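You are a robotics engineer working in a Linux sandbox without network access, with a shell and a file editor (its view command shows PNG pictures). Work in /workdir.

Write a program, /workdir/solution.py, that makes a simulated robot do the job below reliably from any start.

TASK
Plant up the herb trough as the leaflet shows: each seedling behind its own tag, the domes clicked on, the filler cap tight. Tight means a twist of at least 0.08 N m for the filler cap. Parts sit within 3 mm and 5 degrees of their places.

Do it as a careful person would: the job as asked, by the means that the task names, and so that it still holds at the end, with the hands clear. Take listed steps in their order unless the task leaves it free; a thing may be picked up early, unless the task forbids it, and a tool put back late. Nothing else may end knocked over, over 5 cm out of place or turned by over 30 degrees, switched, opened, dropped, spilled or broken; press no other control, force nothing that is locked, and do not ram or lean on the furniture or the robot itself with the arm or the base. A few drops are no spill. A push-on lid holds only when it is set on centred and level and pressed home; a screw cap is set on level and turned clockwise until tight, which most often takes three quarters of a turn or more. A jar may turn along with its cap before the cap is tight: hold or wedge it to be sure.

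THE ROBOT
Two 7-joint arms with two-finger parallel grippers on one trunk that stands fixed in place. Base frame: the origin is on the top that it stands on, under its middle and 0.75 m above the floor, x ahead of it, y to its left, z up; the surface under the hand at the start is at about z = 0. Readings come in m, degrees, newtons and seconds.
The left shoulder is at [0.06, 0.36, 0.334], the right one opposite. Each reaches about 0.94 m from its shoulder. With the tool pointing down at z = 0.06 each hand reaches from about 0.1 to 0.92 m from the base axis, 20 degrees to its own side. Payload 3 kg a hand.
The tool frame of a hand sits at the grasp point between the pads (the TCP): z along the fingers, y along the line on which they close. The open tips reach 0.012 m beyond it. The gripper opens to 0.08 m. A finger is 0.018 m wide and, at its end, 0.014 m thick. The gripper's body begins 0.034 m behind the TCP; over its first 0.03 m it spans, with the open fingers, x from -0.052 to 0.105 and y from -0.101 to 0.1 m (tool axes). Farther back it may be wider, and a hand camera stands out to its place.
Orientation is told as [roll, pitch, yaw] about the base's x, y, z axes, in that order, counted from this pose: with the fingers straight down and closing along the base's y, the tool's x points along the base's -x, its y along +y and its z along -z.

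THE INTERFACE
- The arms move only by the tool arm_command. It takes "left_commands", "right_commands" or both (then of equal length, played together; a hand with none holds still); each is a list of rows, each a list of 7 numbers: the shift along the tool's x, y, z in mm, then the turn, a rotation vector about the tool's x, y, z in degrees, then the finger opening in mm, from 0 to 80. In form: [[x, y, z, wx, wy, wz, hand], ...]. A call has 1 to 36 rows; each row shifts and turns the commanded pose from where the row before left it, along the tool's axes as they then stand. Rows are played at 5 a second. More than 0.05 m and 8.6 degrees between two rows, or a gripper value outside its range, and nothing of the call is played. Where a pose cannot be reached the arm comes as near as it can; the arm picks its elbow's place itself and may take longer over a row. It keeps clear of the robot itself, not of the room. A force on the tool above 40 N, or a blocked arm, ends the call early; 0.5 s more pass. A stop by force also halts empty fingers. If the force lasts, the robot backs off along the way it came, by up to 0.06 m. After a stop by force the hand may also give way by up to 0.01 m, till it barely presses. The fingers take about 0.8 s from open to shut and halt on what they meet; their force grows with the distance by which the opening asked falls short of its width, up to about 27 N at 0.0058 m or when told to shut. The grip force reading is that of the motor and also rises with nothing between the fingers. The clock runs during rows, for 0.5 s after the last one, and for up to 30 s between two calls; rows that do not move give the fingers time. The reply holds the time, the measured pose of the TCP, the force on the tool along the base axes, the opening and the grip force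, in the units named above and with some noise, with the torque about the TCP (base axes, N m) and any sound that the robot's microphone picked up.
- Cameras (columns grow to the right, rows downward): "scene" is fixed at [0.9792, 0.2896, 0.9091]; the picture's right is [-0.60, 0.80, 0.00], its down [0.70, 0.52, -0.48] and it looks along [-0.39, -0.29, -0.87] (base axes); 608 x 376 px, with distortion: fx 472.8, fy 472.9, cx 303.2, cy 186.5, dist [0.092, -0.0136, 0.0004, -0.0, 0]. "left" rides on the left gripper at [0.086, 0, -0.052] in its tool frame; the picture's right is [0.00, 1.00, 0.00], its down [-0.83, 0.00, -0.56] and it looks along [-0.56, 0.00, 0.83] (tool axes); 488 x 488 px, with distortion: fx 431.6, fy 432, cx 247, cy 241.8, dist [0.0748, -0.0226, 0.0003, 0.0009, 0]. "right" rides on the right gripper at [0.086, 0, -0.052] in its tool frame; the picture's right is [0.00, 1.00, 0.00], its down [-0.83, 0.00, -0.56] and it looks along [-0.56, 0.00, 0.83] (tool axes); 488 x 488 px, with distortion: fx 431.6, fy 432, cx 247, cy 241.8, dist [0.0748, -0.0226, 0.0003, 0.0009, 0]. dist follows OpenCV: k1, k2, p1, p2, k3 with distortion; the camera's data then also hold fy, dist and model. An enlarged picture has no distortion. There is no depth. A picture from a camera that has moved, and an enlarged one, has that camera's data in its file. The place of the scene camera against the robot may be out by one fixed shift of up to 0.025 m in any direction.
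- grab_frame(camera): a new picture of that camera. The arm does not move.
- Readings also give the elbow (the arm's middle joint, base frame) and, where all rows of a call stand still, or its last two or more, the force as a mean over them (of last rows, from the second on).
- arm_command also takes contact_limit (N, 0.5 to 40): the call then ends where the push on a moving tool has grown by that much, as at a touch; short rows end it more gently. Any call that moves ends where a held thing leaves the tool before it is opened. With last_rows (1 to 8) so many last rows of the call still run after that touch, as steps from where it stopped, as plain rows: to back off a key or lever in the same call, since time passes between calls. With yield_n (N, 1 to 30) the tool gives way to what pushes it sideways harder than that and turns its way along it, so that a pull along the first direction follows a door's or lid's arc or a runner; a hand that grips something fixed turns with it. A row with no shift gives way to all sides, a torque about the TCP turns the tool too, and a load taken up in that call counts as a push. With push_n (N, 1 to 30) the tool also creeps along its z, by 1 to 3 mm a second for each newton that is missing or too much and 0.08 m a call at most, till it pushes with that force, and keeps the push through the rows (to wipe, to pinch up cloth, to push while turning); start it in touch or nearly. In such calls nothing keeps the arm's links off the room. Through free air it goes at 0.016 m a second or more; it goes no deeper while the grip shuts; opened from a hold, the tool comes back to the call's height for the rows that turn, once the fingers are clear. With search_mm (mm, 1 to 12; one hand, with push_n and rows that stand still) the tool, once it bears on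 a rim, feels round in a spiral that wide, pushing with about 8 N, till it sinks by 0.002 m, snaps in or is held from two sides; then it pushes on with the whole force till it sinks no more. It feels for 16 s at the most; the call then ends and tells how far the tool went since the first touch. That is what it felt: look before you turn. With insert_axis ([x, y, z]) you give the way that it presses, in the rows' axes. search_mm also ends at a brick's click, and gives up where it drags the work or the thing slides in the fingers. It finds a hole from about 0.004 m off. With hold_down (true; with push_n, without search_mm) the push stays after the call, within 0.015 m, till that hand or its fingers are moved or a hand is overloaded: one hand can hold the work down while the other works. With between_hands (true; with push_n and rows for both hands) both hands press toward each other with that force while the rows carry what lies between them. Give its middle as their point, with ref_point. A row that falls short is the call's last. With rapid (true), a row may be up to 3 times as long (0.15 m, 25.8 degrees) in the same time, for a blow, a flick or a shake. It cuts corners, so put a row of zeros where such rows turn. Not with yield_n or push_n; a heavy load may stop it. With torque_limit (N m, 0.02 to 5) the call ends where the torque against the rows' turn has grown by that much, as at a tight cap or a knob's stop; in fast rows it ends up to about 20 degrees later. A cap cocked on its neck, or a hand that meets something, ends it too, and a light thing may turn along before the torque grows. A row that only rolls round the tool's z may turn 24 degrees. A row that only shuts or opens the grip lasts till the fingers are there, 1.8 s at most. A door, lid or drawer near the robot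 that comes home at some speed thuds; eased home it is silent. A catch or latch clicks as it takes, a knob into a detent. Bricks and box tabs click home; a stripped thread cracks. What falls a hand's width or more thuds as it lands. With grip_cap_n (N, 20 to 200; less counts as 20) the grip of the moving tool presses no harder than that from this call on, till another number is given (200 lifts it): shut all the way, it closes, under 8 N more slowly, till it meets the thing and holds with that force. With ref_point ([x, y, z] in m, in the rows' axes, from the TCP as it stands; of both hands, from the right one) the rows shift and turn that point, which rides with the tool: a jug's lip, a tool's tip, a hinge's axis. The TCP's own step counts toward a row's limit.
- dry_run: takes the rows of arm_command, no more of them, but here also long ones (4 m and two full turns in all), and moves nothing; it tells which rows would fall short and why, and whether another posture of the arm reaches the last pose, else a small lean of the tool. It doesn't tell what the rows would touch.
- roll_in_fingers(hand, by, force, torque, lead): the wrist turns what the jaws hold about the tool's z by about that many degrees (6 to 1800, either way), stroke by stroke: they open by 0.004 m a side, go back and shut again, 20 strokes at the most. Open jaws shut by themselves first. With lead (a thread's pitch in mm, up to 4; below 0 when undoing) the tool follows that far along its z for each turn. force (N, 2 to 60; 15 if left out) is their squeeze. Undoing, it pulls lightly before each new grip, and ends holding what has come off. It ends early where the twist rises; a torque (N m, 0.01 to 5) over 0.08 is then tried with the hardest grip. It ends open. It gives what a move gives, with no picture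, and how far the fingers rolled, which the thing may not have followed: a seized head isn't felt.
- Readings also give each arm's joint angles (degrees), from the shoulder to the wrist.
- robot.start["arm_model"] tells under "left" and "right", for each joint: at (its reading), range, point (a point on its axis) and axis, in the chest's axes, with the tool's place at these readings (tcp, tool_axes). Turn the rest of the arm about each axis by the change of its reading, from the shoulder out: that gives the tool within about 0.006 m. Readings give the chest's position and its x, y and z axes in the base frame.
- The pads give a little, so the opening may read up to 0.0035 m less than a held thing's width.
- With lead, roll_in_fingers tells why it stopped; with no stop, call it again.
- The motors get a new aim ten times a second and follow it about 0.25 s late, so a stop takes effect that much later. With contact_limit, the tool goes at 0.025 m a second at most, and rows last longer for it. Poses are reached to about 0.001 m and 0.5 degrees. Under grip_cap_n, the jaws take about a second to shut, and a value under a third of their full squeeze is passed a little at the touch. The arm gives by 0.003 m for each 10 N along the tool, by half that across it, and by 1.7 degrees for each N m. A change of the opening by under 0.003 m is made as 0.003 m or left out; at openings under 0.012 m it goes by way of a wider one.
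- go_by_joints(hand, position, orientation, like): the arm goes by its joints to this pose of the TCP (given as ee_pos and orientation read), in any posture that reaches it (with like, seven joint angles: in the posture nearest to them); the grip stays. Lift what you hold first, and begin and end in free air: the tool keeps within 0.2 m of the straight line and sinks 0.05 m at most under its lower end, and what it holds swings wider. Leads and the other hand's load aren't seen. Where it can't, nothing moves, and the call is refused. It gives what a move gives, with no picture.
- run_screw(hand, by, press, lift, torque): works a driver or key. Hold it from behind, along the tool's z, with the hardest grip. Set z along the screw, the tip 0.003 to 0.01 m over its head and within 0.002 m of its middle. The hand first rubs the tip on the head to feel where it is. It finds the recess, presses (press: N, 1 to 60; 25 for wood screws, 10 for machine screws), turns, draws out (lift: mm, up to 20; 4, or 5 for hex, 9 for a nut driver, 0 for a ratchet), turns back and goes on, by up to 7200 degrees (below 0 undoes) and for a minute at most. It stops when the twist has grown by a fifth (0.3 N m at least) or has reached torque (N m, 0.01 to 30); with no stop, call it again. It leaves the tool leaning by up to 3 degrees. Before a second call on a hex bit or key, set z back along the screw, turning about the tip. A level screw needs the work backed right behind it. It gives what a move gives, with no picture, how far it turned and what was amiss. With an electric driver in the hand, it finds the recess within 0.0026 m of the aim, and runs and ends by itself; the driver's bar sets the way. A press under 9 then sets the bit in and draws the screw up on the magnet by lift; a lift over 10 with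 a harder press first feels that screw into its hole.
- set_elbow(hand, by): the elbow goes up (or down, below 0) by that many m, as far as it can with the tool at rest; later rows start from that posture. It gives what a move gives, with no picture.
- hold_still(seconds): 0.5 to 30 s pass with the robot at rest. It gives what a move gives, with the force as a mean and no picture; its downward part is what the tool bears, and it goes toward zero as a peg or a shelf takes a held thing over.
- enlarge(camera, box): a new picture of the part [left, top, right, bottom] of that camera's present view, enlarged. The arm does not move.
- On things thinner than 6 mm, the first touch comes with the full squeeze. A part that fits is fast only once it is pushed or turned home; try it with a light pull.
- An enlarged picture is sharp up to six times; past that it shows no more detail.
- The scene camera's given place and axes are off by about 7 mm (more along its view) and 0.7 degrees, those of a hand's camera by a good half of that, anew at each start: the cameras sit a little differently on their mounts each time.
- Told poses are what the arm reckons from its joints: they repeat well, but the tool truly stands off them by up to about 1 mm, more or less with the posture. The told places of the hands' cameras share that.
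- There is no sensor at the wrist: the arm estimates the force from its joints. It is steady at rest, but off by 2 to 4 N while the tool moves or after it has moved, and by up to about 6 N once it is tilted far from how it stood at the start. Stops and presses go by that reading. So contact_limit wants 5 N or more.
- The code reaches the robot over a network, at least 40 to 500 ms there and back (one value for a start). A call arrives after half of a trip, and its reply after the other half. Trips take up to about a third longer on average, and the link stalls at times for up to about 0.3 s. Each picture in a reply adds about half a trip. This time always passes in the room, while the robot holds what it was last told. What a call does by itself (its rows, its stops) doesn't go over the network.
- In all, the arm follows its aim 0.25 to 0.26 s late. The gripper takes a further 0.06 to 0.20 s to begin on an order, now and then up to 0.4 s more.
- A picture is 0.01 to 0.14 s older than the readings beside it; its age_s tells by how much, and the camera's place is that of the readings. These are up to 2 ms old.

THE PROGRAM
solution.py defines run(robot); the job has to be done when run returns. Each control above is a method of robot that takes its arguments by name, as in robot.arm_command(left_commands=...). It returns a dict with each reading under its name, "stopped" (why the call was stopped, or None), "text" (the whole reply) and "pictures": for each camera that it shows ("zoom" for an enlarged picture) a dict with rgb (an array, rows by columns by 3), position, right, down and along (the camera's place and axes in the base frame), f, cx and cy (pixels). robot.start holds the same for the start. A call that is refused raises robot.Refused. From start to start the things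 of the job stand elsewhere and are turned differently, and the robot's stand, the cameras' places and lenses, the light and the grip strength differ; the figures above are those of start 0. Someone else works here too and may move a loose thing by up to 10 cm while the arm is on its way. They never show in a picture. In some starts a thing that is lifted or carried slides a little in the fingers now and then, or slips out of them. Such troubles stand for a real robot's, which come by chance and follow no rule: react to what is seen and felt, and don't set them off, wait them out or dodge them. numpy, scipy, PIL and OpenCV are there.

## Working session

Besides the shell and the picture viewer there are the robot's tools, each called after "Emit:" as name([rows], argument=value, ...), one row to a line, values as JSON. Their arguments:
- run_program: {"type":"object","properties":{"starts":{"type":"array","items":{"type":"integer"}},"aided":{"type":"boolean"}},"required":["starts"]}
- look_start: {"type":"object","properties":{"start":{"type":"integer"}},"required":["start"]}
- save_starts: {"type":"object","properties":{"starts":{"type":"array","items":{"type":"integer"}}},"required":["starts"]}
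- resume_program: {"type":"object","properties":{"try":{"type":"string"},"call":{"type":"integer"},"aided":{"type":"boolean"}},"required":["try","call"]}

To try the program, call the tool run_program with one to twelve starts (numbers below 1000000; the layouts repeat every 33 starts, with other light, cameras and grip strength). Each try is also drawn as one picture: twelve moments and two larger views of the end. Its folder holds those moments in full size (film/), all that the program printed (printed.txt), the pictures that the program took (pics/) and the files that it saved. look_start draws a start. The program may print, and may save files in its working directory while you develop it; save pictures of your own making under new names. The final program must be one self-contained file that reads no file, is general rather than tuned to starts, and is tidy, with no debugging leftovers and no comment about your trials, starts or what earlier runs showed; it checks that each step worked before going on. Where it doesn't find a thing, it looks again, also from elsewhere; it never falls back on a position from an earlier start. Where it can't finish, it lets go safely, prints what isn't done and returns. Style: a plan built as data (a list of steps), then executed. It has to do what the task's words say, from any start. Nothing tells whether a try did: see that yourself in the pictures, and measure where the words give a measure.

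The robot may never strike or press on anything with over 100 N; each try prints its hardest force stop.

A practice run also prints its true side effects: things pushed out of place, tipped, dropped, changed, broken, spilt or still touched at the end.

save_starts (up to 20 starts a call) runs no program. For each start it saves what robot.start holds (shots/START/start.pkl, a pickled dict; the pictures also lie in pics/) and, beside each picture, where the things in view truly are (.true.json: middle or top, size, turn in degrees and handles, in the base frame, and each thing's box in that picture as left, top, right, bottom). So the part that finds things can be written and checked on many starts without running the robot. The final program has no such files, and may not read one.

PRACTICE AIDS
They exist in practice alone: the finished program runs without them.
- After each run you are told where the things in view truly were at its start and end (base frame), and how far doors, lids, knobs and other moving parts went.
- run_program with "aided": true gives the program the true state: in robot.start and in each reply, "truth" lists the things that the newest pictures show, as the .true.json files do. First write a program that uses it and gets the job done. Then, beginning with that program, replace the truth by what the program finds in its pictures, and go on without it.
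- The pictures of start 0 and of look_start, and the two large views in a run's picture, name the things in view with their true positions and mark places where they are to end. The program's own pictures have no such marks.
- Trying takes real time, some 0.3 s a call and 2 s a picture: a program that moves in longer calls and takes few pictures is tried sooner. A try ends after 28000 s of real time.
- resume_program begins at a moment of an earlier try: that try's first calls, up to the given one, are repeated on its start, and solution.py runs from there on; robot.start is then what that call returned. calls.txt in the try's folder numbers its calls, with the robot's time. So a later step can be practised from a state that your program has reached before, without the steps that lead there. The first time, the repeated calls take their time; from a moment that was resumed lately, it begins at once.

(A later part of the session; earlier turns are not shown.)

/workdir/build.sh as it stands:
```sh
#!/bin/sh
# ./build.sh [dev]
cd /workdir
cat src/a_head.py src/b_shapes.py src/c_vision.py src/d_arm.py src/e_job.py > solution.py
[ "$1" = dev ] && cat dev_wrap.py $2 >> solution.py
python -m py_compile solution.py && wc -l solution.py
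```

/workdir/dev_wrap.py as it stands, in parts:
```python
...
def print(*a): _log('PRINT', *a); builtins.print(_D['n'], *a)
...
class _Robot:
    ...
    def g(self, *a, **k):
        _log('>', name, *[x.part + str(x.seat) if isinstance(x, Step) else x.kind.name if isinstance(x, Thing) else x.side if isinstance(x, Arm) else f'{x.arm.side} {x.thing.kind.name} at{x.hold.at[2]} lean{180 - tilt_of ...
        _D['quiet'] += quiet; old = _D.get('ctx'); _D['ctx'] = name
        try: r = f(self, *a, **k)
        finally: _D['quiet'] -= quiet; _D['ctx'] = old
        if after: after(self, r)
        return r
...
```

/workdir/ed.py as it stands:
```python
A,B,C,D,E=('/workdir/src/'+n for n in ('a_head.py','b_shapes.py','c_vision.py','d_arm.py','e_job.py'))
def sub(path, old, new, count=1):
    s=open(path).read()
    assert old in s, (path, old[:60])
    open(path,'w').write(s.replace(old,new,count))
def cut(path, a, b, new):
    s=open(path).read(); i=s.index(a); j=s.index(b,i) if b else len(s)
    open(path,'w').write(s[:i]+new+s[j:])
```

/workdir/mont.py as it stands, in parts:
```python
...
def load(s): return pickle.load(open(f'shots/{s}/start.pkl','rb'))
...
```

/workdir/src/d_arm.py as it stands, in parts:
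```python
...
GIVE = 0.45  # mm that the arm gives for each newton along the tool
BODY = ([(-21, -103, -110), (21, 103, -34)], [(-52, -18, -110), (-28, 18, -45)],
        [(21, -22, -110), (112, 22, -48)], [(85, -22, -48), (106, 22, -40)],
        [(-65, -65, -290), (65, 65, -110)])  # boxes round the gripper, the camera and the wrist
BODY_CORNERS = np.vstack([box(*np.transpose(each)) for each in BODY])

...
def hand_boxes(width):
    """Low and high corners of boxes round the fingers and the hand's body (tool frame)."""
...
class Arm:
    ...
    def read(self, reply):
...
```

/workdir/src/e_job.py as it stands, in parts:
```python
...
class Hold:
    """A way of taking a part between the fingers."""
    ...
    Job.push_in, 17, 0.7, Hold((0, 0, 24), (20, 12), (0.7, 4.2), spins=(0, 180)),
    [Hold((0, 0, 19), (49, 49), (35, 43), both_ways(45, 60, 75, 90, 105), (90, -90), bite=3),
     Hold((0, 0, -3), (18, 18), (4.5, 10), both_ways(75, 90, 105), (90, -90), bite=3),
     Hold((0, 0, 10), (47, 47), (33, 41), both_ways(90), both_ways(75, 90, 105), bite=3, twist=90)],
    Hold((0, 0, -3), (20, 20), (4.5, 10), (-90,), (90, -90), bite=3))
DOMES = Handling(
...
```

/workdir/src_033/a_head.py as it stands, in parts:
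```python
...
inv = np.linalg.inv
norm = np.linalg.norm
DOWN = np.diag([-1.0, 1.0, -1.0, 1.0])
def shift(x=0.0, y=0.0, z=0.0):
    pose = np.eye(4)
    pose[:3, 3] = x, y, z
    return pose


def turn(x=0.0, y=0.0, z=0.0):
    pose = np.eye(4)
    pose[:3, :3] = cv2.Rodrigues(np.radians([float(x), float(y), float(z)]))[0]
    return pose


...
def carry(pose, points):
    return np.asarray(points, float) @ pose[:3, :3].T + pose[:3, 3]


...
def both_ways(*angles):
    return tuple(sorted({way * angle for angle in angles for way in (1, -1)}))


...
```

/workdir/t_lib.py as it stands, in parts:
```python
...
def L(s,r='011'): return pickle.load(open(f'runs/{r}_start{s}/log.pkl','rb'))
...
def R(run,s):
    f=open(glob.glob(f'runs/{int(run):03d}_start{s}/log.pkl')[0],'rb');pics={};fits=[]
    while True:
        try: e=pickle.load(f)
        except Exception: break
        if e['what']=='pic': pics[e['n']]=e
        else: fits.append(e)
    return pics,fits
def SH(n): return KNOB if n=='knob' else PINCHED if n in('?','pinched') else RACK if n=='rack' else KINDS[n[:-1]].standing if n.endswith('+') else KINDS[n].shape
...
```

View /workdir/v/a.png

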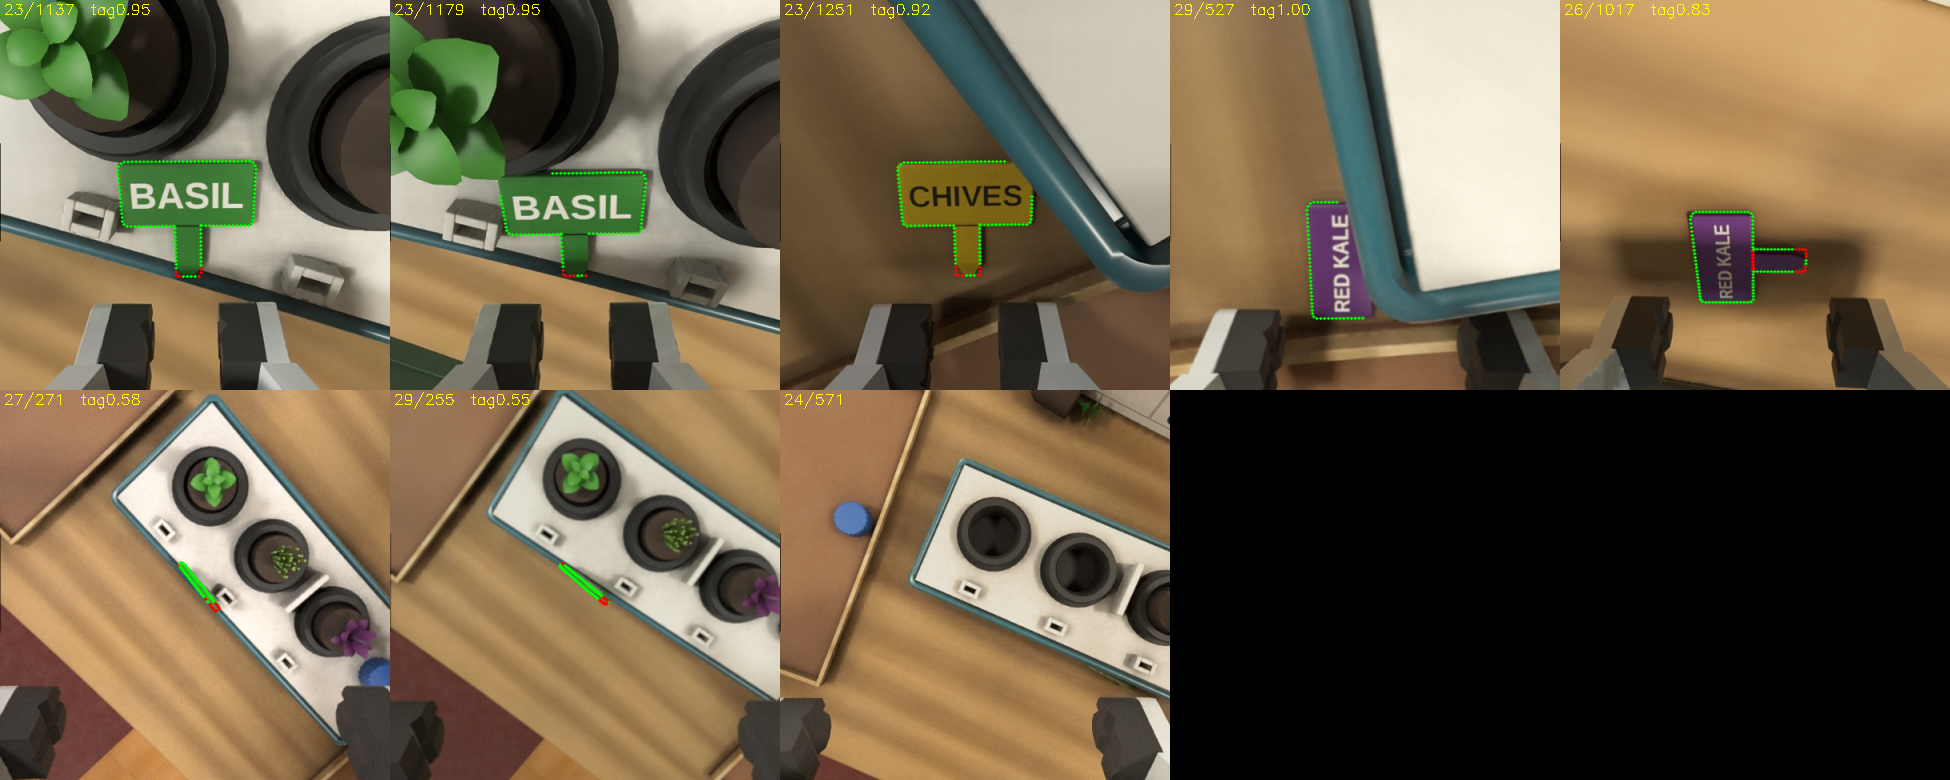

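```bash
cd /workdir && cat > t_m.py <<'E'
from t_lib import *
import re,sys
run=int(sys.argv[1])
for f in sorted(glob.glob(f'runs/{run:03d}_start*/log.txt')):
    s=int(f.split('start')[1][:-8]);L=open(f).read().split('\n');pics=None
    for i,l in enumerate(L):
        if 'met something' in l:
            m=re.match(r'\s+(\d+) .*?\} \[(.*?)\] \[(.*?)\] F \[(.*?)\] w([\d.]+)',L[i-1]);n=int(m[1])
            p,(r,pt,y)=(np.array(m[k].split(),float) for k in(2,3));T=shift(*p)@turn(z=y)@turn(y=pt)@turn(x=r)@DOWN
            pics=pics or R(run,s)[0];e=pics[max(k for k in pics if k<n)]
            best=[]
            for t in e['things']:
                if t[2] is None: continue
                P=carry(inv(T)@t[2],SH(t[1]).skin)
                for k,(lo,hi) in enumerate(np.array(hand_boxes(float(m[5])))):
                    d=norm(np.maximum(lo-P,P-hi).clip(0,None),axis=1);best.append((round(d.min(),1),k,t[0],P[d.argmin()].round().tolist()))
            best.sort();print(s,n,[b for b in best if b[1]<6][:1],[b for b in best if b[1]>=6][:2])
E
python t_m.py 34 | sed 's/np.float64//g; s/\.0//g'; grep -H "slipped\|left the tool" runs/02[2-9]_start*/printed.txt runs/03[0-2]_start*/printed.txt | cut -c6-120
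```

```text
23 248 [((2.6), 2, 'trough', [11, -49, -16])] [((0), 6, 'filler cap', [20, -55, -34]), ((0.4), 6, 'trough', [17, -9, -34])]
23 1138 [((0.3), 3, 'trough', [-9, 13, 12])] [((10.1), 6, 'red kale seedling', [29, 107, -30]), ((25.7), 6, 'chive seedling', [45, 47, -24])]
23 1158 [((0), 0, 'trough', [7, -20, 11])] [((7.3), 6, 'red kale seedling', [-27, -107, -33]), ((22.2), 6, 'chive seedling', [-42, -47, -26])]
23 1180 [((0), 3, 'trough', [-5, 16, 12])] [((1.5), 6, 'red kale seedling', [22, 104, -37]), ((11.4), 6, 'chive seedling', [32, 48, -33])]
23 1252 [((12.1), 3, 'chive tag', [-4, 5, 23])] [((22.8), 9, 'filler cap', [105, 40, -26]), ((22.9), 8, 'trough', [49, 26, -25])]
23 1273 [((11.4), 3, 'chive tag', [5, 4, 22])] [((14.4), 8, 'red kale tag', [126, -18, -46]), ((18.1), 7, 'trough', [-48, -22, -27])]
23 1296 [((10.7), 3, 'chive tag', [-4, 5, 22])] [((21.9), 9, 'trough', [80, -1, -19]), ((22.1), 8, 'trough', [50, 23, -26])]
23 1318 [((11.7), 0, 'chive tag', [4, -4, 23])] [((13.5), 8, 'red kale tag', [125, -18, -47]), ((18.8), 7, 'trough', [-49, -22, -27])]
23 1358 [((0.6), 3, 'trough', [-10, 13, 12])] [((10.5), 6, 'red kale seedling', [30, 107, -31]), ((25.6), 6, 'chive seedling', [44, 47, -23])]
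23 1379 [((11.1), 3, 'chive tag', [-4, 5, 22])] [((22.4), 8, 'trough', [48, 27, -26]), ((22.8), 9, 'trough', [79, 24, -18])]
23 1400 [((0), 0, 'trough', [7, -21, 12])] [((7.2), 6, 'red kale seedling', [-26, -108, -32]), ((20.7), 6, 'chive seedling', [-40, -48, -27])]
23 1422 [((0), 3, 'trough', [-6, 20, 12])] [((1), 6, 'red kale seedling', [21, 104, -35]), ((12.8), 6, 'chive seedling', [34, 47, -32])]
25 507 [((7.2), 0, 'red kale seedling', [-9, -16, 14])] [((0), 7, 'trough', [-51, -12, -45]), ((4.6), 7, 'filler cap', [-57, -9, -66])]
25 591 [((6.1), 3, 'red kale seedling', [-10, 15, 15])] [((0), 7, 'trough', [-51, -6, -46]), ((3.9), 7, 'filler cap', [-56, -9, -65])]
022_start2/printed.txt:55 deck: stopped in row 23 (right hand): the held thing left the tool; the commanded pose is
025_start14/printed.txt:146 pot: stopped in row 3 (right hand): the held thing left the tool; the commanded pose is
025_start18/printed.txt:187 chive seedling: stopped in row 14 (left hand): the held thing left the tool; the comman
025_start19/printed.txt:158 basil seedling: the basil seedling has slipped out of the fingers
025_start7/printed.txt:37 deck: stopped in row 14 (right hand): the held thing left the tool; the commanded pose is
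030_start3/printed.txt:35 deck: stopped in row 3 (right hand): the held thing left the tool; the commanded pose is 
032_start11/printed.txt:43 deck: stopped in row 3 (right hand): the held thing left the tool; the commanded pose is
032_start13/printed.txt:95 pot: stopped in row 13 (right hand): the held thing left the tool; the commanded pose is
032_start9/printed.txt:340 dome: stopped in row 11 (left hand): the held thing left the tool; the commanded pose is
```

```bash
cd /workdir && python - <<'E'
import json,glob,numpy as np
for s in range(33):
    T={}
    for f in glob.glob(f'/workdir/shots/{s}/pics/*.true.json'):
        for t in json.load(open(f))['things']: T[t['name'],tuple(t['centre'])]=t
    tr=[t for t in T.values() if 'tray' in t['name']]
    tg=[t for t in T.values() if 'tag' in t['name']]
    for t in tr:
        a=np.radians(t['yaw']);Rm=np.array([[np.cos(a),np.sin(a)],[-np.sin(a),np.cos(a)]])
        if s<9: print(s,t['name'],t['size'],[(g['name'][0],(Rm@(np.array(g['centre'])-t['centre'])[:2]*1000).round().tolist()) for g in tg] if t['centre'][1]>0 else '')
E
cat > e1.py <<'E'
from ed import *
cut(D,'BODY = (','BODY_CORNERS','''BODY = ([(-23, -104, -110), (23, 104, -32)], [(-54, -20, -110), (-23, 20, -43)],
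        [(23, -23, -110), (113, 23, -46)], [(84, -23, -46), (107, 23, -38)],
        [(-65, -65, -290), (65, 65, -110)])  # boxes round the gripper, the camera and the wrist
''')
cut(E,'    [Hold((0, 0, 19), (49, 49)','    Hold((0, 0, -3), (20, 20), (4.5, 10), (-90,)','''    [Hold((0, 0, 19), (49, 49), (35, 43), both_ways(45, 60, 75, 90, 105), (90, -90), bite=3),
     Hold((0, 0, -3), (18, 18), (4.5, 10), both_ways(90), (90, -90), bite=3),
     Hold((0, 0, 10), (47, 47), (33, 41), both_ways(90), (90, -90), bite=3, twist=90)],
''')
E
python e1.py; ./build.sh dev
```

```text
0 parts tray [0.27, 0.29, 0.024] [('b', [85.0, -90.0]), ('c', [-86.0, -90.0]), ('r', [-1.0, -90.0])]
0 parts tray [0.27, 0.29, 0.014] 
1 parts tray [0.27, 0.29, 0.024] [('b', [85.0, -91.0]), ('c', [-85.0, -90.0]), ('r', [0.0, -90.0])]
2 parts tray [0.27, 0.29, 0.024] [('b', [84.0, -91.0]), ('c', [-86.0, -90.0]), ('r', [-1.0, -90.0])]
3 parts tray [0.27, 0.29, 0.024] [('b', [85.0, -91.0]), ('c', [-85.0, -90.0]), ('r', [-0.0, -90.0])]
4 parts tray [0.27, 0.29, 0.024] [('b', [85.0, -90.0]), ('c', [-85.0, -91.0]), ('r', [0.0, -90.0])]
5 parts tray [0.27, 0.29, 0.024] [('b', [85.0, -90.0]), ('c', [-85.0, -91.0]), ('r', [-0.0, -90.0])]
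6 parts tray [0.27, 0.29, 0.024] [('b', [85.0, -90.0]), ('c', [-85.0, -91.0]), ('r', [0.0, -90.0])]
7 parts tray [0.27, 0.29, 0.024] [('b', [85.0, -90.0]), ('c', [-85.0, -91.0]), ('r', [0.0, -90.0])]
1873 solution.py
```

Emit:
run_program(starts=[34,39,41,49,50,53,56,57,58,62,64,65])

```text
start 34: the program ran to its end; ended at 743 s after 385 calls; force stops 0; side effects: none; picture: runs/037_start34/film.png
truly, at the start (base frame, m): herb trough middle [0.511, -0.012, 0.031], turned 94.0 degrees; pot deck middle [0.495, -0.427, 0.025], turned 17.0 degrees; wick pot middle [0.666, -0.019, 0.027], turned -61.0 degrees; basil seedling middle [0.539, 0.303, 0.036], turned 81.0 degrees; basil tag middle [0.632, 0.374, 0.025], turned 81.0 degrees; wick pot middle [0.535, -0.285, 0.032], turned 95.0 degrees; chive seedling middle [0.546, 0.395, 0.038], turned -113.0 degrees; chive tag middle [0.605, 0.206, 0.025], turned 81.0 degrees; wick pot middle [0.449, -0.279, 0.032], turned 68.0 degrees; red kale seedling middle [0.526, 0.219, 0.035], turned 81.0 degrees; red kale tag middle [0.618, 0.29, 0.025], turned 81.0 degrees; filler cap middle [0.529, -0.217, 0.013], turned 95.0 degrees; clear dome middle [0.432, 0.234, 0.047], turned 81.0 degrees; clear dome middle [0.445, 0.318, 0.047], turned 81.0 degrees; clear dome middle [0.459, 0.402, 0.047], turned 81.0 degrees; parts tray middle [0.529, 0.304, 0.012], turned 81.0 degrees
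truly, at the end (base frame, m): herb trough middle [0.511, -0.012, 0.031], turned 94.0 degrees; pot deck middle [0.51, -0.013, 0.067], turned 94.0 degrees; wick pot middle [0.509, -0.104, 0.048], turned -28.0 degrees; basil seedling middle [0.508, -0.104, 0.079], turned 23.0 degrees; basil tag middle [0.555, -0.1, 0.07], turned 94.0 degrees; wick pot middle [0.498, 0.037, 0.048], turned 117.0 degrees; chive seedling middle [0.503, -0.033, 0.081], turned -56.0 degrees; chive tag middle [0.55, -0.03, 0.07], turned 94.0 degrees; wick pot middle [0.503, -0.033, 0.048], turned 133.0 degrees; red kale seedling middle [0.498, 0.037, 0.078], turned 54.0 degrees; red kale tag middle [0.545, 0.04, 0.07], turned 94.0 degrees; filler cap middle [0.495, 0.094, 0.069], turned -70.0 degrees; clear dome middle [0.509, -0.104, 0.105], turned 105.0 degrees; clear dome middle [0.503, -0.033, 0.105], turned -7.0 degrees; clear dome middle [0.498, 0.037, 0.105], turned -6.0 degrees; orange walking shorts middle [0.259, 0.672, 0.028], its own corners (two of the hem, then the upper outer ends) [[0.222, 0.696, 0.001], [0.229, 0.602, 0.001], [0.215, 0.589, 0.044], [0.194, 0.715, 0.011]], the middle of its top edge [0.249, 0.589, 0.051], 22% lying open
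385 All done.

start 39: the program ran to its end; ended at 837 s after 397 calls; force stops 0; side effects: none; picture: runs/037_start39/film.png
truly, at the start (base frame, m): herb trough middle [0.51, -0.076, 0.031], turned 84.0 degrees; pot deck middle [0.559, -0.531, 0.023], turned 174.0 degrees; wick pot middle [0.672, -0.204, 0.027], turned 4.0 degrees; basil seedling middle [0.597, 0.227, 0.036], turned 81.0 degrees; basil tag middle [0.689, 0.299, 0.025], turned 81.0 degrees; wick pot middle [0.519, -0.362, 0.032], turned 86.0 degrees; chive seedling middle [0.61, 0.311, 0.038], turned 81.0 degrees; chive tag middle [0.664, 0.131, 0.025], turned 81.0 degrees; wick pot middle [0.407, -0.324, 0.032], turned -120.0 degrees; red kale seedling middle [0.567, 0.133, 0.035], turned 48.0 degrees; red kale tag middle [0.676, 0.215, 0.025], turned 81.0 degrees; filler cap middle [0.523, -0.293, 0.013], turned 86.0 degrees; clear dome middle [0.491, 0.157, 0.047], turned 81.0 degrees; clear dome middle [0.503, 0.241, 0.047], turned 81.0 degrees; clear dome middle [0.516, 0.325, 0.047], turned 81.0 degrees; parts tray middle [0.587, 0.229, 0.012], turned 81.0 degrees
truly, at the end (base frame, m): herb trough middle [0.51, -0.075, 0.031], turned 84.0 degrees; pot deck middle [0.509, -0.076, 0.067], turned 84.0 degrees; wick pot middle [0.49, -0.164, 0.048], turned -16.0 degrees; basil seedling middle [0.491, -0.164, 0.079], turned 87.0 degrees; basil tag middle [0.536, -0.169, 0.07], turned 84.0 degrees; wick pot middle [0.506, -0.025, 0.048], turned 110.0 degrees; chive seedling middle [0.499, -0.094, 0.081], turned 146.0 degrees; chive tag middle [0.544, -0.1, 0.07], turned 84.0 degrees; wick pot middle [0.499, -0.095, 0.048], turned -52.0 degrees; red kale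 seedling middle [0.506, -0.025, 0.078], turned 6.0 degrees; red kale tag middle [0.552, -0.031, 0.07], turned 84.0 degrees; filler cap middle [0.513, 0.032, 0.069], turned -78.0 degrees; clear dome middle [0.49, -0.164, 0.105], turned 73.0 degrees; clear dome middle [0.499, -0.095, 0.105], turned 61.0 degrees; clear dome middle [0.506, -0.025, 0.105], turned 80.0 degrees; orange walking shorts middle [0.336, 0.619, 0.028], its own corners (two of the hem, then the upper outer ends) [[0.302, 0.646, 0.001], [0.3, 0.552, 0.001], [0.285, 0.54, 0.044], [0.276, 0.668, 0.011]], the middle of its top edge [0.319, 0.538, 0.051], 22% lying open
397 All done.

start 41: the program ran to its end; ended at 823 s after 399 calls; force stops 0; side effects: none; picture: runs/037_start41/film.png
truly, at the start (base frame, m): herb trough middle [0.544, -0.035, 0.031], turned 80.0 degrees; pot deck middle [0.442, -0.47, 0.023], turned -162.0 degrees; wick pot middle [0.627, -0.305, 0.032], turned -111.0 degrees; basil seedling middle [0.566, 0.293, 0.036], turned 93.0 degrees; basil tag middle [0.642, 0.381, 0.025], turned 93.0 degrees; wick pot middle [0.532, -0.309, 0.032], turned 82.0 degrees; chive seedling middle [0.562, 0.378, 0.038], turned 93.0 degrees; chive tag middle [0.649, 0.211, 0.025], turned 93.0 degrees; wick pot middle [0.443, -0.296, 0.032], turned 82.0 degrees; red kale seedling middle [0.569, 0.208, 0.035], turned 93.0 degrees; red kale tag middle [0.646, 0.296, 0.025], turned 93.0 degrees; filler cap middle [0.542, -0.24, 0.013], turned 82.0 degrees; clear dome middle [0.475, 0.204, 0.047], turned 93.0 degrees; clear dome middle [0.471, 0.289, 0.047], turned 93.0 degrees; clear dome middle [0.467, 0.373, 0.047], turned 93.0 degrees; parts tray middle [0.556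, 0.292, 0.012], turned 93.0 degrees
truly, at the end (base frame, m): herb trough middle [0.545, -0.035, 0.031], turned 80.0 degrees; pot deck middle [0.546, -0.034, 0.067], turned 80.0 degrees; wick pot middle [0.546, 0.017, 0.048], turned -51.0 degrees; basil seedling middle [0.521, -0.121, 0.079], turned 65.0 degrees; basil tag middle [0.568, -0.13, 0.07], turned 80.0 degrees; wick pot middle [0.522, -0.122, 0.048], turned 103.0 degrees; chive seedling middle [0.533, -0.052, 0.081], turned 148.0 degrees; chive tag middle [0.58, -0.06, 0.07], turned 81.0 degrees; wick pot middle [0.534, -0.052, 0.048], turned 135.0 degrees; red kale seedling middle [0.546, 0.018, 0.078], turned 162.0 degrees; red kale tag middle [0.592, 0.008, 0.07], turned 80.0 degrees; filler cap middle [0.557, 0.074, 0.069], turned -106.0 degrees; clear dome middle [0.522, -0.122, 0.105], turned 75.0 degrees; clear dome middle [0.534, -0.052, 0.105], turned -6.0 degrees; clear dome middle [0.546, 0.017, 0.105], turned 10.0 degrees; orange walking shorts middle [0.29, 0.642, 0.028], its own corners (two of the hem, then the upper outer ends) [[0.254, 0.667, 0.001], [0.258, 0.573, 0.001], [0.244, 0.56, 0.044], [0.227, 0.688, 0.011]], the middle of its top edge [0.278, 0.56, 0.051], 22% lying open
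77 filler cap: the filler cap did not go down into its seat
95 pot: the pot is not where it was
399 All done.

start 49: the program ran to its end; ended at 798 s after 400 calls; force stops 0; side effects: none; picture: runs/037_start49/film.png
truly, at the start (base frame, m): herb trough middle [0.525, 0.012, 0.031], turned 85.0 degrees; pot deck middle [0.464, -0.424, 0.025], turned -159.0 degrees; wick pot middle [0.631, -0.28, 0.032], turned 89.0 degrees; basil seedling middle [0.508, 0.329, 0.036], turned 86.0 degrees; basil tag middle [0.594, 0.409, 0.025], turned 86.0 degrees; wick pot middle [0.541, -0.279, 0.032], turned 89.0 degrees; chive seedling middle [0.514, 0.414, 0.038], turned 86.0 degrees; chive tag middle [0.582, 0.239, 0.025], turned 86.0 degrees; wick pot middle [0.656, -0.066, 0.027], turned 76.0 degrees; red kale seedling middle [0.502, 0.263, 0.035], turned -145.0 degrees; red kale tag middle [0.588, 0.324, 0.025], turned 86.0 degrees; filler cap middle [0.542, -0.21, 0.013], turned 89.0 degrees; clear dome middle [0.408, 0.251, 0.047], turned 86.0 degrees; clear dome middle [0.413, 0.336, 0.047], turned 86.0 degrees; clear dome middle [0.419, 0.421, 0.047], turned 86.0 degrees; parts tray middle [0.498, 0.33, 0.012], turned 86.0 degrees
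truly, at the end (base frame, m): herb trough middle [0.524, 0.012, 0.031], turned 86.0 degrees; pot deck middle [0.523, 0.013, 0.067], turned 86.0 degrees; wick pot middle [0.519, 0.064, 0.048], turned 149.0 degrees; basil seedling middle [0.508, -0.075, 0.079], turned 56.0 degrees; basil tag middle [0.555, -0.08, 0.07], turned 85.0 degrees; wick pot middle [0.514, -0.006, 0.048], turned 102.0 degrees; chive seedling middle [0.514, -0.005, 0.081], turned 38.0 degrees; chive tag middle [0.56, -0.01, 0.07], turned 85.0 degrees; wick pot middle [0.508, -0.075, 0.048], turned -8.0 degrees; red kale seedling middle [0.52, 0.064, 0.078], turned -16.0 degrees; red kale tag middle [0.565, 0.06, 0.07], turned 85.0 degrees; filler cap middle [0.524, 0.121, 0.069], turned -88.0 degrees; clear dome middle [0.508, -0.075, 0.105], turned -5.0 degrees; clear dome middle [0.514, -0.006, 0.105], turned 7.0 degrees; clear dome middle [0.519, 0.064, 0.105], turned 14.0 degrees; folded shorts middle [0.481, 0.713, 0.024], turned 94.0 degrees
188 chive seedling: the chive seedling is not where it was
400 All done.

start 50: the program ran to its end; ended at 829 s after 395 calls; force stops 0; side effects: none; picture: runs/037_start50/film.png
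truly, at the start (base frame, m): herb trough middle [0.526, -0.058, 0.031], turned 76.0 degrees; pot deck middle [0.466, -0.509, 0.023], turned -178.0 degrees; wick pot middle [0.416, -0.342, 0.032], turned -125.0 degrees; basil seedling middle [0.583, 0.267, 0.036], turned 85.0 degrees; basil tag middle [0.67, 0.345, 0.025], turned 85.0 degrees; wick pot middle [0.503, -0.338, 0.032], turned 89.0 degrees; chive seedling middle [0.602, 0.357, 0.038], turned 142.0 degrees; chive tag middle [0.655, 0.175, 0.025], turned 85.0 degrees; wick pot middle [0.713, -0.105, 0.027], turned 128.0 degrees; red kale seedling middle [0.576, 0.183, 0.035], turned 85.0 degrees; red kale tag middle [0.663, 0.26, 0.025], turned 85.0 degrees; filler cap middle [0.505, -0.269, 0.013], turned 89.0 degrees; clear dome middle [0.481, 0.191, 0.047], turned 85.0 degrees; clear dome middle [0.488, 0.276, 0.047], turned 85.0 degrees; clear dome middle [0.496, 0.36, 0.047], turned 85.0 degrees; parts tray middle [0.573, 0.268, 0.012], turned 85.0 degrees
truly, at the end (base frame, m): herb trough middle [0.526, -0.058, 0.031], turned 76.0 degrees; pot deck middle [0.526, -0.058, 0.067], turned 76.0 degrees; wick pot middle [0.53, -0.007, 0.048], turned -26.0 degrees; basil seedling middle [0.497, -0.144, 0.079], turned 7.0 degrees; basil tag middle [0.542, -0.155, 0.07], turned 77.0 degrees; wick pot middle [0.513, -0.075, 0.048], turned -179.0 degrees; chive seedling middle [0.513, -0.075, 0.081], turned -164.0 degrees; chive tag middle [0.558, -0.087, 0.07], turned 76.0 degrees; wick pot middle [0.497, -0.144, 0.048], turned 160.0 degrees; red kale seedling middle [0.53, -0.007, 0.078], turned 155.0 degrees; red kale tag middle [0.575, -0.019, 0.07], turned 77.0 degrees; filler cap middle [0.543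, 0.049, 0.069], turned -77.0 degrees; clear dome middle [0.497, -0.144, 0.105], turned 60.0 degrees; clear dome middle [0.513, -0.075, 0.105], turned 77.0 degrees; clear dome middle [0.53, -0.007, 0.105], turned 74.0 degrees; orange walking shorts middle [0.343, 0.636, 0.028], its own corners (two of the hem, then the upper outer ends) [[0.308, 0.663, 0.001], [0.306, 0.569, 0.001], [0.291, 0.557, 0.044], [0.282, 0.685, 0.011]], the middle of its top edge [0.325, 0.555, 0.051], 22% lying open
39 deck: the deck has slipped out of the fingers
395 All done.

start 53: the program ran to its end; ended at 958 s after 428 calls; force stops 0; side effects: none; picture: runs/037_start53/film.png
truly, at the start (base frame, m): herb trough middle [0.542, -0.095, 0.031], turned 104.0 degrees; pot deck middle [0.585, -0.526, 0.024], turned 9.0 degrees; wick pot middle [0.685, -0.226, 0.027], turned -44.0 degrees; basil seedling middle [0.553, 0.246, 0.036], turned 86.0 degrees; basil tag middle [0.638, 0.325, 0.025], turned 86.0 degrees; wick pot middle [0.569, -0.377, 0.032], turned 94.0 degrees; chive seedling middle [0.565, 0.348, 0.038], turned -177.0 degrees; chive tag middle [0.627, 0.156, 0.025], turned 86.0 degrees; wick pot middle [0.383, -0.36, 0.027], turned 100.0 degrees; red kale seedling middle [0.547, 0.161, 0.035], turned 86.0 degrees; red kale tag middle [0.632, 0.241, 0.025], turned 86.0 degrees; filler cap middle [0.564, -0.308, 0.013], turned 94.0 degrees; clear dome middle [0.452, 0.167, 0.047], turned 86.0 degrees; clear dome middle [0.458, 0.252, 0.047], turned 86.0 degrees; clear dome middle [0.463, 0.336, 0.047], turned 86.0 degrees; parts tray middle [0.543, 0.246, 0.012], turned 86.0 degrees
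truly, at the end (base frame, m): herb trough middle [0.54, -0.095, 0.031], turned 103.0 degrees; pot deck middle [0.541, -0.095, 0.067], turned 103.0 degrees; wick pot middle [0.553, -0.185, 0.048], turned -2.0 degrees; basil seedling middle [0.552, -0.185, 0.079], turned 20.0 degrees; basil tag middle [0.597, -0.174, 0.07], turned 104.0 degrees; wick pot middle [0.537, -0.116, 0.048], turned 117.0 degrees; chive seedling middle [0.537, -0.116, 0.081], turned -173.0 degrees; chive tag middle [0.583, -0.106, 0.07], turned 104.0 degrees; wick pot middle [0.521, -0.048, 0.048], turned -152.0 degrees; red kale seedling middle [0.521, -0.049, 0.078], turned 21.0 degrees; red kale tag middle [0.567, -0.038, 0.07], turned 104.0 degrees; filler cap middle [0.509, 0.008, 0.069], turned -52.0 degrees; clear dome middle [0.553, -0.185, 0.105], turned 63.0 degrees; clear dome middle [0.537, -0.116, 0.105], turned 105.0 degrees; clear dome middle [0.521, -0.048, 0.105], turned 9.0 degrees; folded shorts middle [0.525, 0.617, 0.024], turned 92.0 degrees
45 deck: the deck has slipped out of the fingers
371 dome: stopped in row 5 (left hand): the held thing left the tool; the commanded pose is now the measured one
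428 All done.

start 56: the program ran to its end; ended at 828 s after 393 calls; force stops 0; side effects: none; picture: runs/037_start56/film.png
truly, at the start (base frame, m): herb trough middle [0.503, -0.065, 0.031], turned 97.0 degrees; pot deck middle [0.466, -0.524, 0.022], turned 25.0 degrees; wick pot middle [0.699, -0.204, 0.027], turned -81.0 degrees; basil seedling middle [0.554, 0.248, 0.036], turned 85.0 degrees; basil tag middle [0.641, 0.326, 0.025], turned 85.0 degrees; wick pot middle [0.483, -0.341, 0.032], turned 87.0 degrees; chive seedling middle [0.574, 0.343, 0.038], turned -173.0 degrees; chive tag middle [0.626, 0.157, 0.025], turned 85.0 degrees; wick pot middle [0.565, -0.316, 0.032], turned -168.0 degrees; red kale seedling middle [0.547, 0.164, 0.035], turned 85.0 degrees; red kale tag middle [0.634, 0.241, 0.025], turned 85.0 degrees; filler cap middle [0.487, -0.272, 0.013], turned 87.0 degrees; clear dome middle [0.452, 0.172, 0.047], turned 85.0 degrees; clear dome middle [0.459, 0.257, 0.047], turned 85.0 degrees; clear dome middle [0.467, 0.341, 0.047], turned 85.0 degrees; parts tray middle [0.544, 0.249, 0.012], turned 85.0 degrees
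truly, at the end (base frame, m): herb trough middle [0.503, -0.065, 0.031], turned 97.0 degrees; pot deck middle [0.503, -0.065, 0.067], turned 97.0 degrees; wick pot middle [0.506, -0.155, 0.048], turned -60.0 degrees; basil seedling middle [0.507, -0.155, 0.079], turned 60.0 degrees; basil tag middle [0.552, -0.15, 0.07], turned 97.0 degrees; wick pot middle [0.489, -0.016, 0.048], turned 154.0 degrees; chive seedling middle [0.497, -0.085, 0.081], turned 136.0 degrees; chive tag middle [0.544, -0.081, 0.07], turned 97.0 degrees; wick pot middle [0.497, -0.086, 0.048], turned -154.0 degrees; red kale seedling middle [0.489, -0.016, 0.078], turned 166.0 degrees; red kale tag middle [0.535, -0.011, 0.07], turned 97.0 degrees; filler cap middle [0.482, 0.041, 0.069], turned -107.0 degrees; clear dome middle [0.506, -0.155, 0.105], turned 77.0 degrees; clear dome middle [0.497, -0.086, 0.105], turned 0.0 degrees; clear dome middle [0.489, -0.016, 0.105], turned -7.0 degrees; orange walking shorts middle [0.313, 0.624, 0.028], its own corners (two of the hem, then the upper outer ends) [[0.278, 0.651, 0.001], [0.278, 0.556, 0.001], [0.263, 0.544, 0.044], [0.252, 0.672, 0.011]], the middle of its top edge [0.297, 0.542, 0.051], 22% lying open
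393 All done.

start 57: the program ran to its end; ended at 876 s after 316 calls; force stops 0; side effects: none; picture: runs/037_start57/film.png
truly, at the start (base frame, m): herb trough middle [0.513, -0.056, 0.031], turned 90.0 degrees; pot deck middle [0.469, -0.448, 0.025], turned 7.0 degrees; wick pot middle [0.672, -0.444, 0.032], turned -52.0 degrees; basil seedling middle [0.564, 0.257, 0.036], turned 88.0 degrees; basil tag middle [0.648, 0.339, 0.025], turned 88.0 degrees; wick pot middle [0.546, -0.343, 0.032], turned 93.0 degrees; chive seedling middle [0.568, 0.342, 0.038], turned 88.0 degrees; chive tag middle [0.641, 0.169, 0.025], turned 88.0 degrees; wick pot middle [0.445, -0.29, 0.032], turned -59.0 degrees; red kale seedling middle [0.559, 0.158, 0.035], turned 0.0 degrees; red kale tag middle [0.644, 0.254, 0.025], turned 88.0 degrees; filler cap middle [0.535, -0.269, 0.013], turned -92.0 degrees; clear dome middle [0.466, 0.176, 0.047], turned 88.0 degrees; clear dome middle [0.469, 0.261, 0.047], turned 88.0 degrees; clear dome middle [0.473, 0.346, 0.047], turned 88.0 degrees; parts tray middle [0.554, 0.258, 0.012], turned 88.0 degrees
truly, at the end (base frame, m): herb trough middle [0.512, -0.056, 0.031], turned 90.0 degrees; pot deck middle [0.513, -0.057, 0.067], turned 90.0 degrees; wick pot middle [0.505, -0.077, 0.048], turned -32.0 degrees; basil seedling middle [0.564, 0.257, 0.036], turned 88.0 degrees; basil tag middle [0.648, 0.339, 0.025], turned 88.0 degrees; wick pot middle [0.553, -0.225, 0.033], turned -112.0 degrees; chive seedling middle [0.568, 0.342, 0.038], turned 88.0 degrees; chive tag middle [0.641, 0.169, 0.025], turned 88.0 degrees; wick pot middle [0.505, -0.147, 0.048], turned 18.0 degrees; red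 kale seedling middle [0.559, 0.158, 0.035], turned 0.0 degrees; red kale tag middle [0.644, 0.254, 0.025], turned 88.0 degrees; filler cap middle [0.505, 0.051, 0.069], turned 118.0 degrees; clear dome middle [0.466, 0.176, 0.047], turned 88.0 degrees; clear dome middle [0.469, 0.261, 0.047], turned 88.0 degrees; clear dome middle [0.473, 0.346, 0.047], turned 88.0 degrees; orange walking shorts middle [0.276, 0.617, 0.028], its own corners (two of the hem, then the upper outer ends) [[0.239, 0.64, 0.001], [0.246, 0.546, 0.001], [0.232, 0.533, 0.044], [0.21, 0.659, 0.011]], the middle of its top edge [0.267, 0.534, 0.051], 22% lying open
119 pot: stopped in row 5 (right hand): the held thing left the tool; the commanded pose is now the measured one
146 pot: the pot is not where it was
189 pot: the pot is not where it was
210 pot: the pot is not where it was
232 pot: the pot is not where it was
253 pot: the pot is not where it was
274 pot: the pot is not where it was
293 pot: the pot is not where it was
312 pot: the pot is not where it was
316 Not done: pot, basil seedling, chive seedling, red kale seedling, basil tag, chive tag, red kale tag, dome, dome, dome

start 58: the program ran to its end; ended at 812 s after 417 calls; force stops 0; side effects: none; picture: runs/037_start58/film.png
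truly, at the start (base frame, m): herb trough middle [0.525, -0.008, 0.031], turned 85.0 degrees; pot deck middle [0.497, -0.406, 0.025], turned 180.0 degrees; wick pot middle [0.655, -0.158, 0.027], turned -145.0 degrees; basil seedling middle [0.519, 0.312, 0.036], turned 89.0 degrees; basil tag middle [0.6, 0.396, 0.025], turned 89.0 degrees; wick pot middle [0.532, -0.277, 0.032], turned 88.0 degrees; chive seedling middle [0.522, 0.38, 0.038], turned 152.0 degrees; chive tag middle [0.599, 0.226, 0.025], turned 89.0 degrees; wick pot middle [0.412, -0.239, 0.032], turned 72.0 degrees; red kale seedling middle [0.533, 0.232, 0.035], turned -51.0 degrees; red kale tag middle [0.599, 0.311, 0.025], turned 89.0 degrees; filler cap middle [0.534, -0.208, 0.013], turned 88.0 degrees; clear dome middle [0.424, 0.228, 0.047], turned 89.0 degrees; clear dome middle [0.424, 0.313, 0.047], turned 89.0 degrees; clear dome middle [0.425, 0.398, 0.047], turned 89.0 degrees; parts tray middle [0.509, 0.312, 0.012], turned 89.0 degrees
truly, at the end (base frame, m): herb trough middle [0.524, -0.008, 0.031], turned 84.0 degrees; pot deck middle [0.523, -0.009, 0.067], turned 84.0 degrees; wick pot middle [0.505, -0.097, 0.048], turned -120.0 degrees; basil seedling middle [0.506, -0.096, 0.079], turned 2.0 degrees; basil tag middle [0.551, -0.102, 0.07], turned 84.0 degrees; wick pot middle [0.519, 0.042, 0.048], turned 156.0 degrees; chive seedling middle [0.512, -0.027, 0.081], turned -145.0 degrees; chive tag middle [0.558, -0.033, 0.07], turned 84.0 degrees; wick pot middle [0.512, -0.028, 0.048], turned 109.0 degrees; red kale seedling middle [0.52, 0.042, 0.078], turned -85.0 degrees; red kale tag middle [0.566, 0.036, 0.07], turned 84.0 degrees; filler cap middle [0.526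, 0.099, 0.069], turned -78.0 degrees; clear dome middle [0.505, -0.097, 0.105], turned 10.0 degrees; clear dome middle [0.512, -0.028, 0.105], turned -7.0 degrees; clear dome middle [0.519, 0.042, 0.105], turned 22.0 degrees; folded shorts middle [0.515, 0.705, 0.024], turned 91.0 degrees
160 basil seedling: the basil seedling is not where it was
417 All done.

start 62: the program ran to its end; ended at 1057 s after 452 calls; force stops 0; side effects: none; picture: runs/037_start62/film.png
truly, at the start (base frame, m): herb trough middle [0.541, -0.044, 0.031], turned 98.0 degrees; pot deck middle [0.585, -0.413, 0.025], turned -177.0 degrees; wick pot middle [0.487, -0.254, 0.032], turned 41.0 degrees; basil seedling middle [0.534, 0.279, 0.036], turned 91.0 degrees; basil tag middle [0.613, 0.365, 0.025], turned 91.0 degrees; wick pot middle [0.58, -0.308, 0.032], turned 93.0 degrees; chive seedling middle [0.533, 0.364, 0.038], turned 91.0 degrees; chive tag middle [0.615, 0.195, 0.025], turned 91.0 degrees; wick pot middle [0.487, -0.539, 0.027], turned 109.0 degrees; red kale seedling middle [0.535, 0.194, 0.035], turned 91.0 degrees; red kale tag middle [0.614, 0.28, 0.025], turned 91.0 degrees; filler cap middle [0.576, -0.239, 0.013], turned 93.0 degrees; clear dome middle [0.44, 0.192, 0.047], turned 91.0 degrees; clear dome middle [0.422, 0.273, 0.034], turned 180.0 degrees; clear dome middle [0.438, 0.362, 0.047], turned 91.0 degrees; herb trough leaflet middle [0.259, -0.087, 0.133], turned 98.0 degrees
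truly, at the end (base frame, m): herb trough middle [0.54, -0.045, 0.031], turned 99.0 degrees; pot deck middle [0.54, -0.046, 0.067], turned 99.0 degrees; wick pot middle [0.546, -0.136, 0.048], turned 81.0 degrees; basil seedling middle [0.547, -0.136, 0.079], turned 30.0 degrees; basil tag middle [0.592, -0.13, 0.07], turned 99.0 degrees; wick pot middle [0.535, -0.067, 0.048], turned 104.0 degrees; chive seedling middle [0.535, -0.067, 0.081], turned 140.0 degrees; chive tag middle [0.581, -0.06, 0.07], turned 99.0 degrees; wick pot middle [0.524, 0.002, 0.048], turned 175.0 degrees; red kale seedling middle [0.524, 0.001, 0.078], turned 55.0 degrees; red kale tag middle [0.57, 0.009, 0.07], turned 99.0 degrees; filler cap middle [0.516, 0.059, 0.069], turned -79.0 degrees; clear dome middle [0.546, -0.136, 0.105], turned 127.0 degrees; clear dome middle [0.524, 0.002, 0.105], turned 132.0 degrees; clear dome middle [0.535, -0.067, 0.105], turned -2.0 degrees; orange walking shorts middle [0.248, 0.619, 0.028], its own corners (two of the hem, then the upper outer ends) [[0.209, 0.64, 0.001], [0.222, 0.546, 0.001], [0.209, 0.533, 0.044], [0.18, 0.658, 0.011]], the middle of its top edge [0.243, 0.535, 0.051], 22% lying open
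452 All done.

start 64: the program ran to its end; ended at 855 s after 434 calls; force stops 0; side effects: none; picture: runs/037_start64/film.png
truly, at the start (base frame, m): herb trough middle [0.526, -0.014, 0.031], turned 81.0 degrees; pot deck middle [0.592, -0.412, 0.025], turned -178.0 degrees; wick pot middle [0.679, -0.023, 0.027], turned 31.0 degrees; basil seedling middle [0.54, 0.311, 0.036], turned 96.0 degrees; basil tag middle [0.611, 0.404, 0.025], turned 96.0 degrees; wick pot middle [0.547, -0.276, 0.032], turned 92.0 degrees; chive seedling middle [0.531, 0.395, 0.038], turned 96.0 degrees; chive tag middle [0.629, 0.235, 0.025], turned 96.0 degrees; wick pot middle [0.63, -0.252, 0.032], turned 20.0 degrees; red kale seedling middle [0.554, 0.219, 0.035], turned 58.0 degrees; red kale tag middle [0.62, 0.319, 0.025], turned 96.0 degrees; filler cap middle [0.545, -0.207, 0.013], turned 92.0 degrees; clear dome middle [0.445, 0.212, 0.034], turned 38.0 degrees; clear dome middle [0.446, 0.301, 0.047], turned 96.0 degrees; clear dome middle [0.437, 0.386, 0.047], turned 96.0 degrees; parts tray middle [0.53, 0.31, 0.012], turned 96.0 degrees
truly, at the end (base frame, m): herb trough middle [0.526, -0.014, 0.031], turned 81.0 degrees; pot deck middle [0.525, -0.015, 0.067], turned 81.0 degrees; wick pot middle [0.504, -0.103, 0.048], turned -48.0 degrees; basil seedling middle [0.504, -0.104, 0.079], turned 33.0 degrees; basil tag middle [0.549, -0.109, 0.07], turned 81.0 degrees; wick pot middle [0.524, 0.036, 0.048], turned 159.0 degrees; chive seedling middle [0.513, -0.033, 0.081], turned 151.0 degrees; chive tag middle [0.559, -0.041, 0.07], turned 81.0 degrees; wick pot middle [0.513, -0.034, 0.048], turned 27.0 degrees; red kale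 seedling middle [0.524, 0.037, 0.078], turned 39.0 degrees; red kale tag middle [0.57, 0.029, 0.07], turned 81.0 degrees; filler cap middle [0.533, 0.093, 0.069], turned -101.0 degrees; clear dome middle [0.524, 0.036, 0.105], turned -166.0 degrees; clear dome middle [0.504, -0.103, 0.105], turned -4.0 degrees; clear dome middle [0.513, -0.034, 0.105], turned 12.0 degrees; folded shorts middle [0.502, 0.703, 0.024], turned 93.0 degrees
434 All done.

start 65: the program ran to its end; ended at 951 s after 423 calls; force stops 0; side effects: none; picture: runs/037_start65/film.png
truly, at the start (base frame, m): herb trough middle [0.508, -0.085, 0.031], turned 88.0 degrees; pot deck middle [0.384, -0.472, 0.024], turned 1.0 degrees; basil seedling middle [0.574, 0.225, 0.036], turned 84.0 degrees; basil tag middle [0.662, 0.301, 0.025], turned 84.0 degrees; wick pot middle [0.507, -0.373, 0.032], turned 82.0 degrees; chive seedling middle [0.582, 0.309, 0.038], turned 84.0 degrees; chive tag middle [0.645, 0.132, 0.025], turned 84.0 degrees; wick pot middle [0.653, -0.22, 0.027], turned -36.0 degrees; red kale seedling middle [0.565, 0.14, 0.035], turned 84.0 degrees; red kale tag middle [0.653, 0.217, 0.025], turned 84.0 degrees; filler cap middle [0.516, -0.305, 0.013], turned 82.0 degrees; clear dome middle [0.471, 0.149, 0.047], turned 84.0 degrees; clear dome middle [0.495, 0.231, 0.034], turned -95.0 degrees; clear dome middle [0.487, 0.318, 0.047], turned 84.0 degrees; parts tray middle [0.564, 0.226, 0.012], turned 84.0 degrees; folded shorts middle [0.61, 0.615, 0.024], turned 85.0 degrees
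truly, at the end (base frame, m): herb trough middle [0.507, -0.084, 0.031], turned 88.0 degrees; pot deck middle [0.506, -0.084, 0.067], turned 88.0 degrees; wick pot middle [0.497, -0.104, 0.048], turned -53.0 degrees; basil seedling middle [0.493, -0.174, 0.079], turned 95.0 degrees; basil tag middle [0.541, -0.175, 0.07], turned 88.0 degrees; wick pot middle [0.5, -0.034, 0.048], turned 126.0 degrees; chive seedling middle [0.497, -0.104, 0.081], turned 120.0 degrees; chive tag middle [0.544, -0.106, 0.07], turned 88.0 degrees; wick pot middle [0.494, -0.174, 0.048], turned -12.0 degrees; red kale seedling middle [0.499, -0.034, 0.078], turned 55.0 degrees; red kale tag middle [0.547, -0.036, 0.07], turned 88.0 degrees; filler cap middle [0.503, 0.024, 0.069], turned -72.0 degrees; clear dome middle [0.494, -0.174, 0.105], turned 84.0 degrees; clear dome middle [0.5, -0.034, 0.105], turned 165.0 degrees; clear dome middle [0.497, -0.104, 0.105], turned 76.0 degrees; orange walking shorts middle [0.333, 0.608, 0.028], its own corners (two of the hem, then the upper outer ends) [[0.299, 0.636, 0.001], [0.296, 0.541, 0.001], [0.281, 0.53, 0.044], [0.273, 0.658, 0.011]], the middle of its top edge [0.315, 0.527, 0.051], 22% lying open
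423 All done.
```

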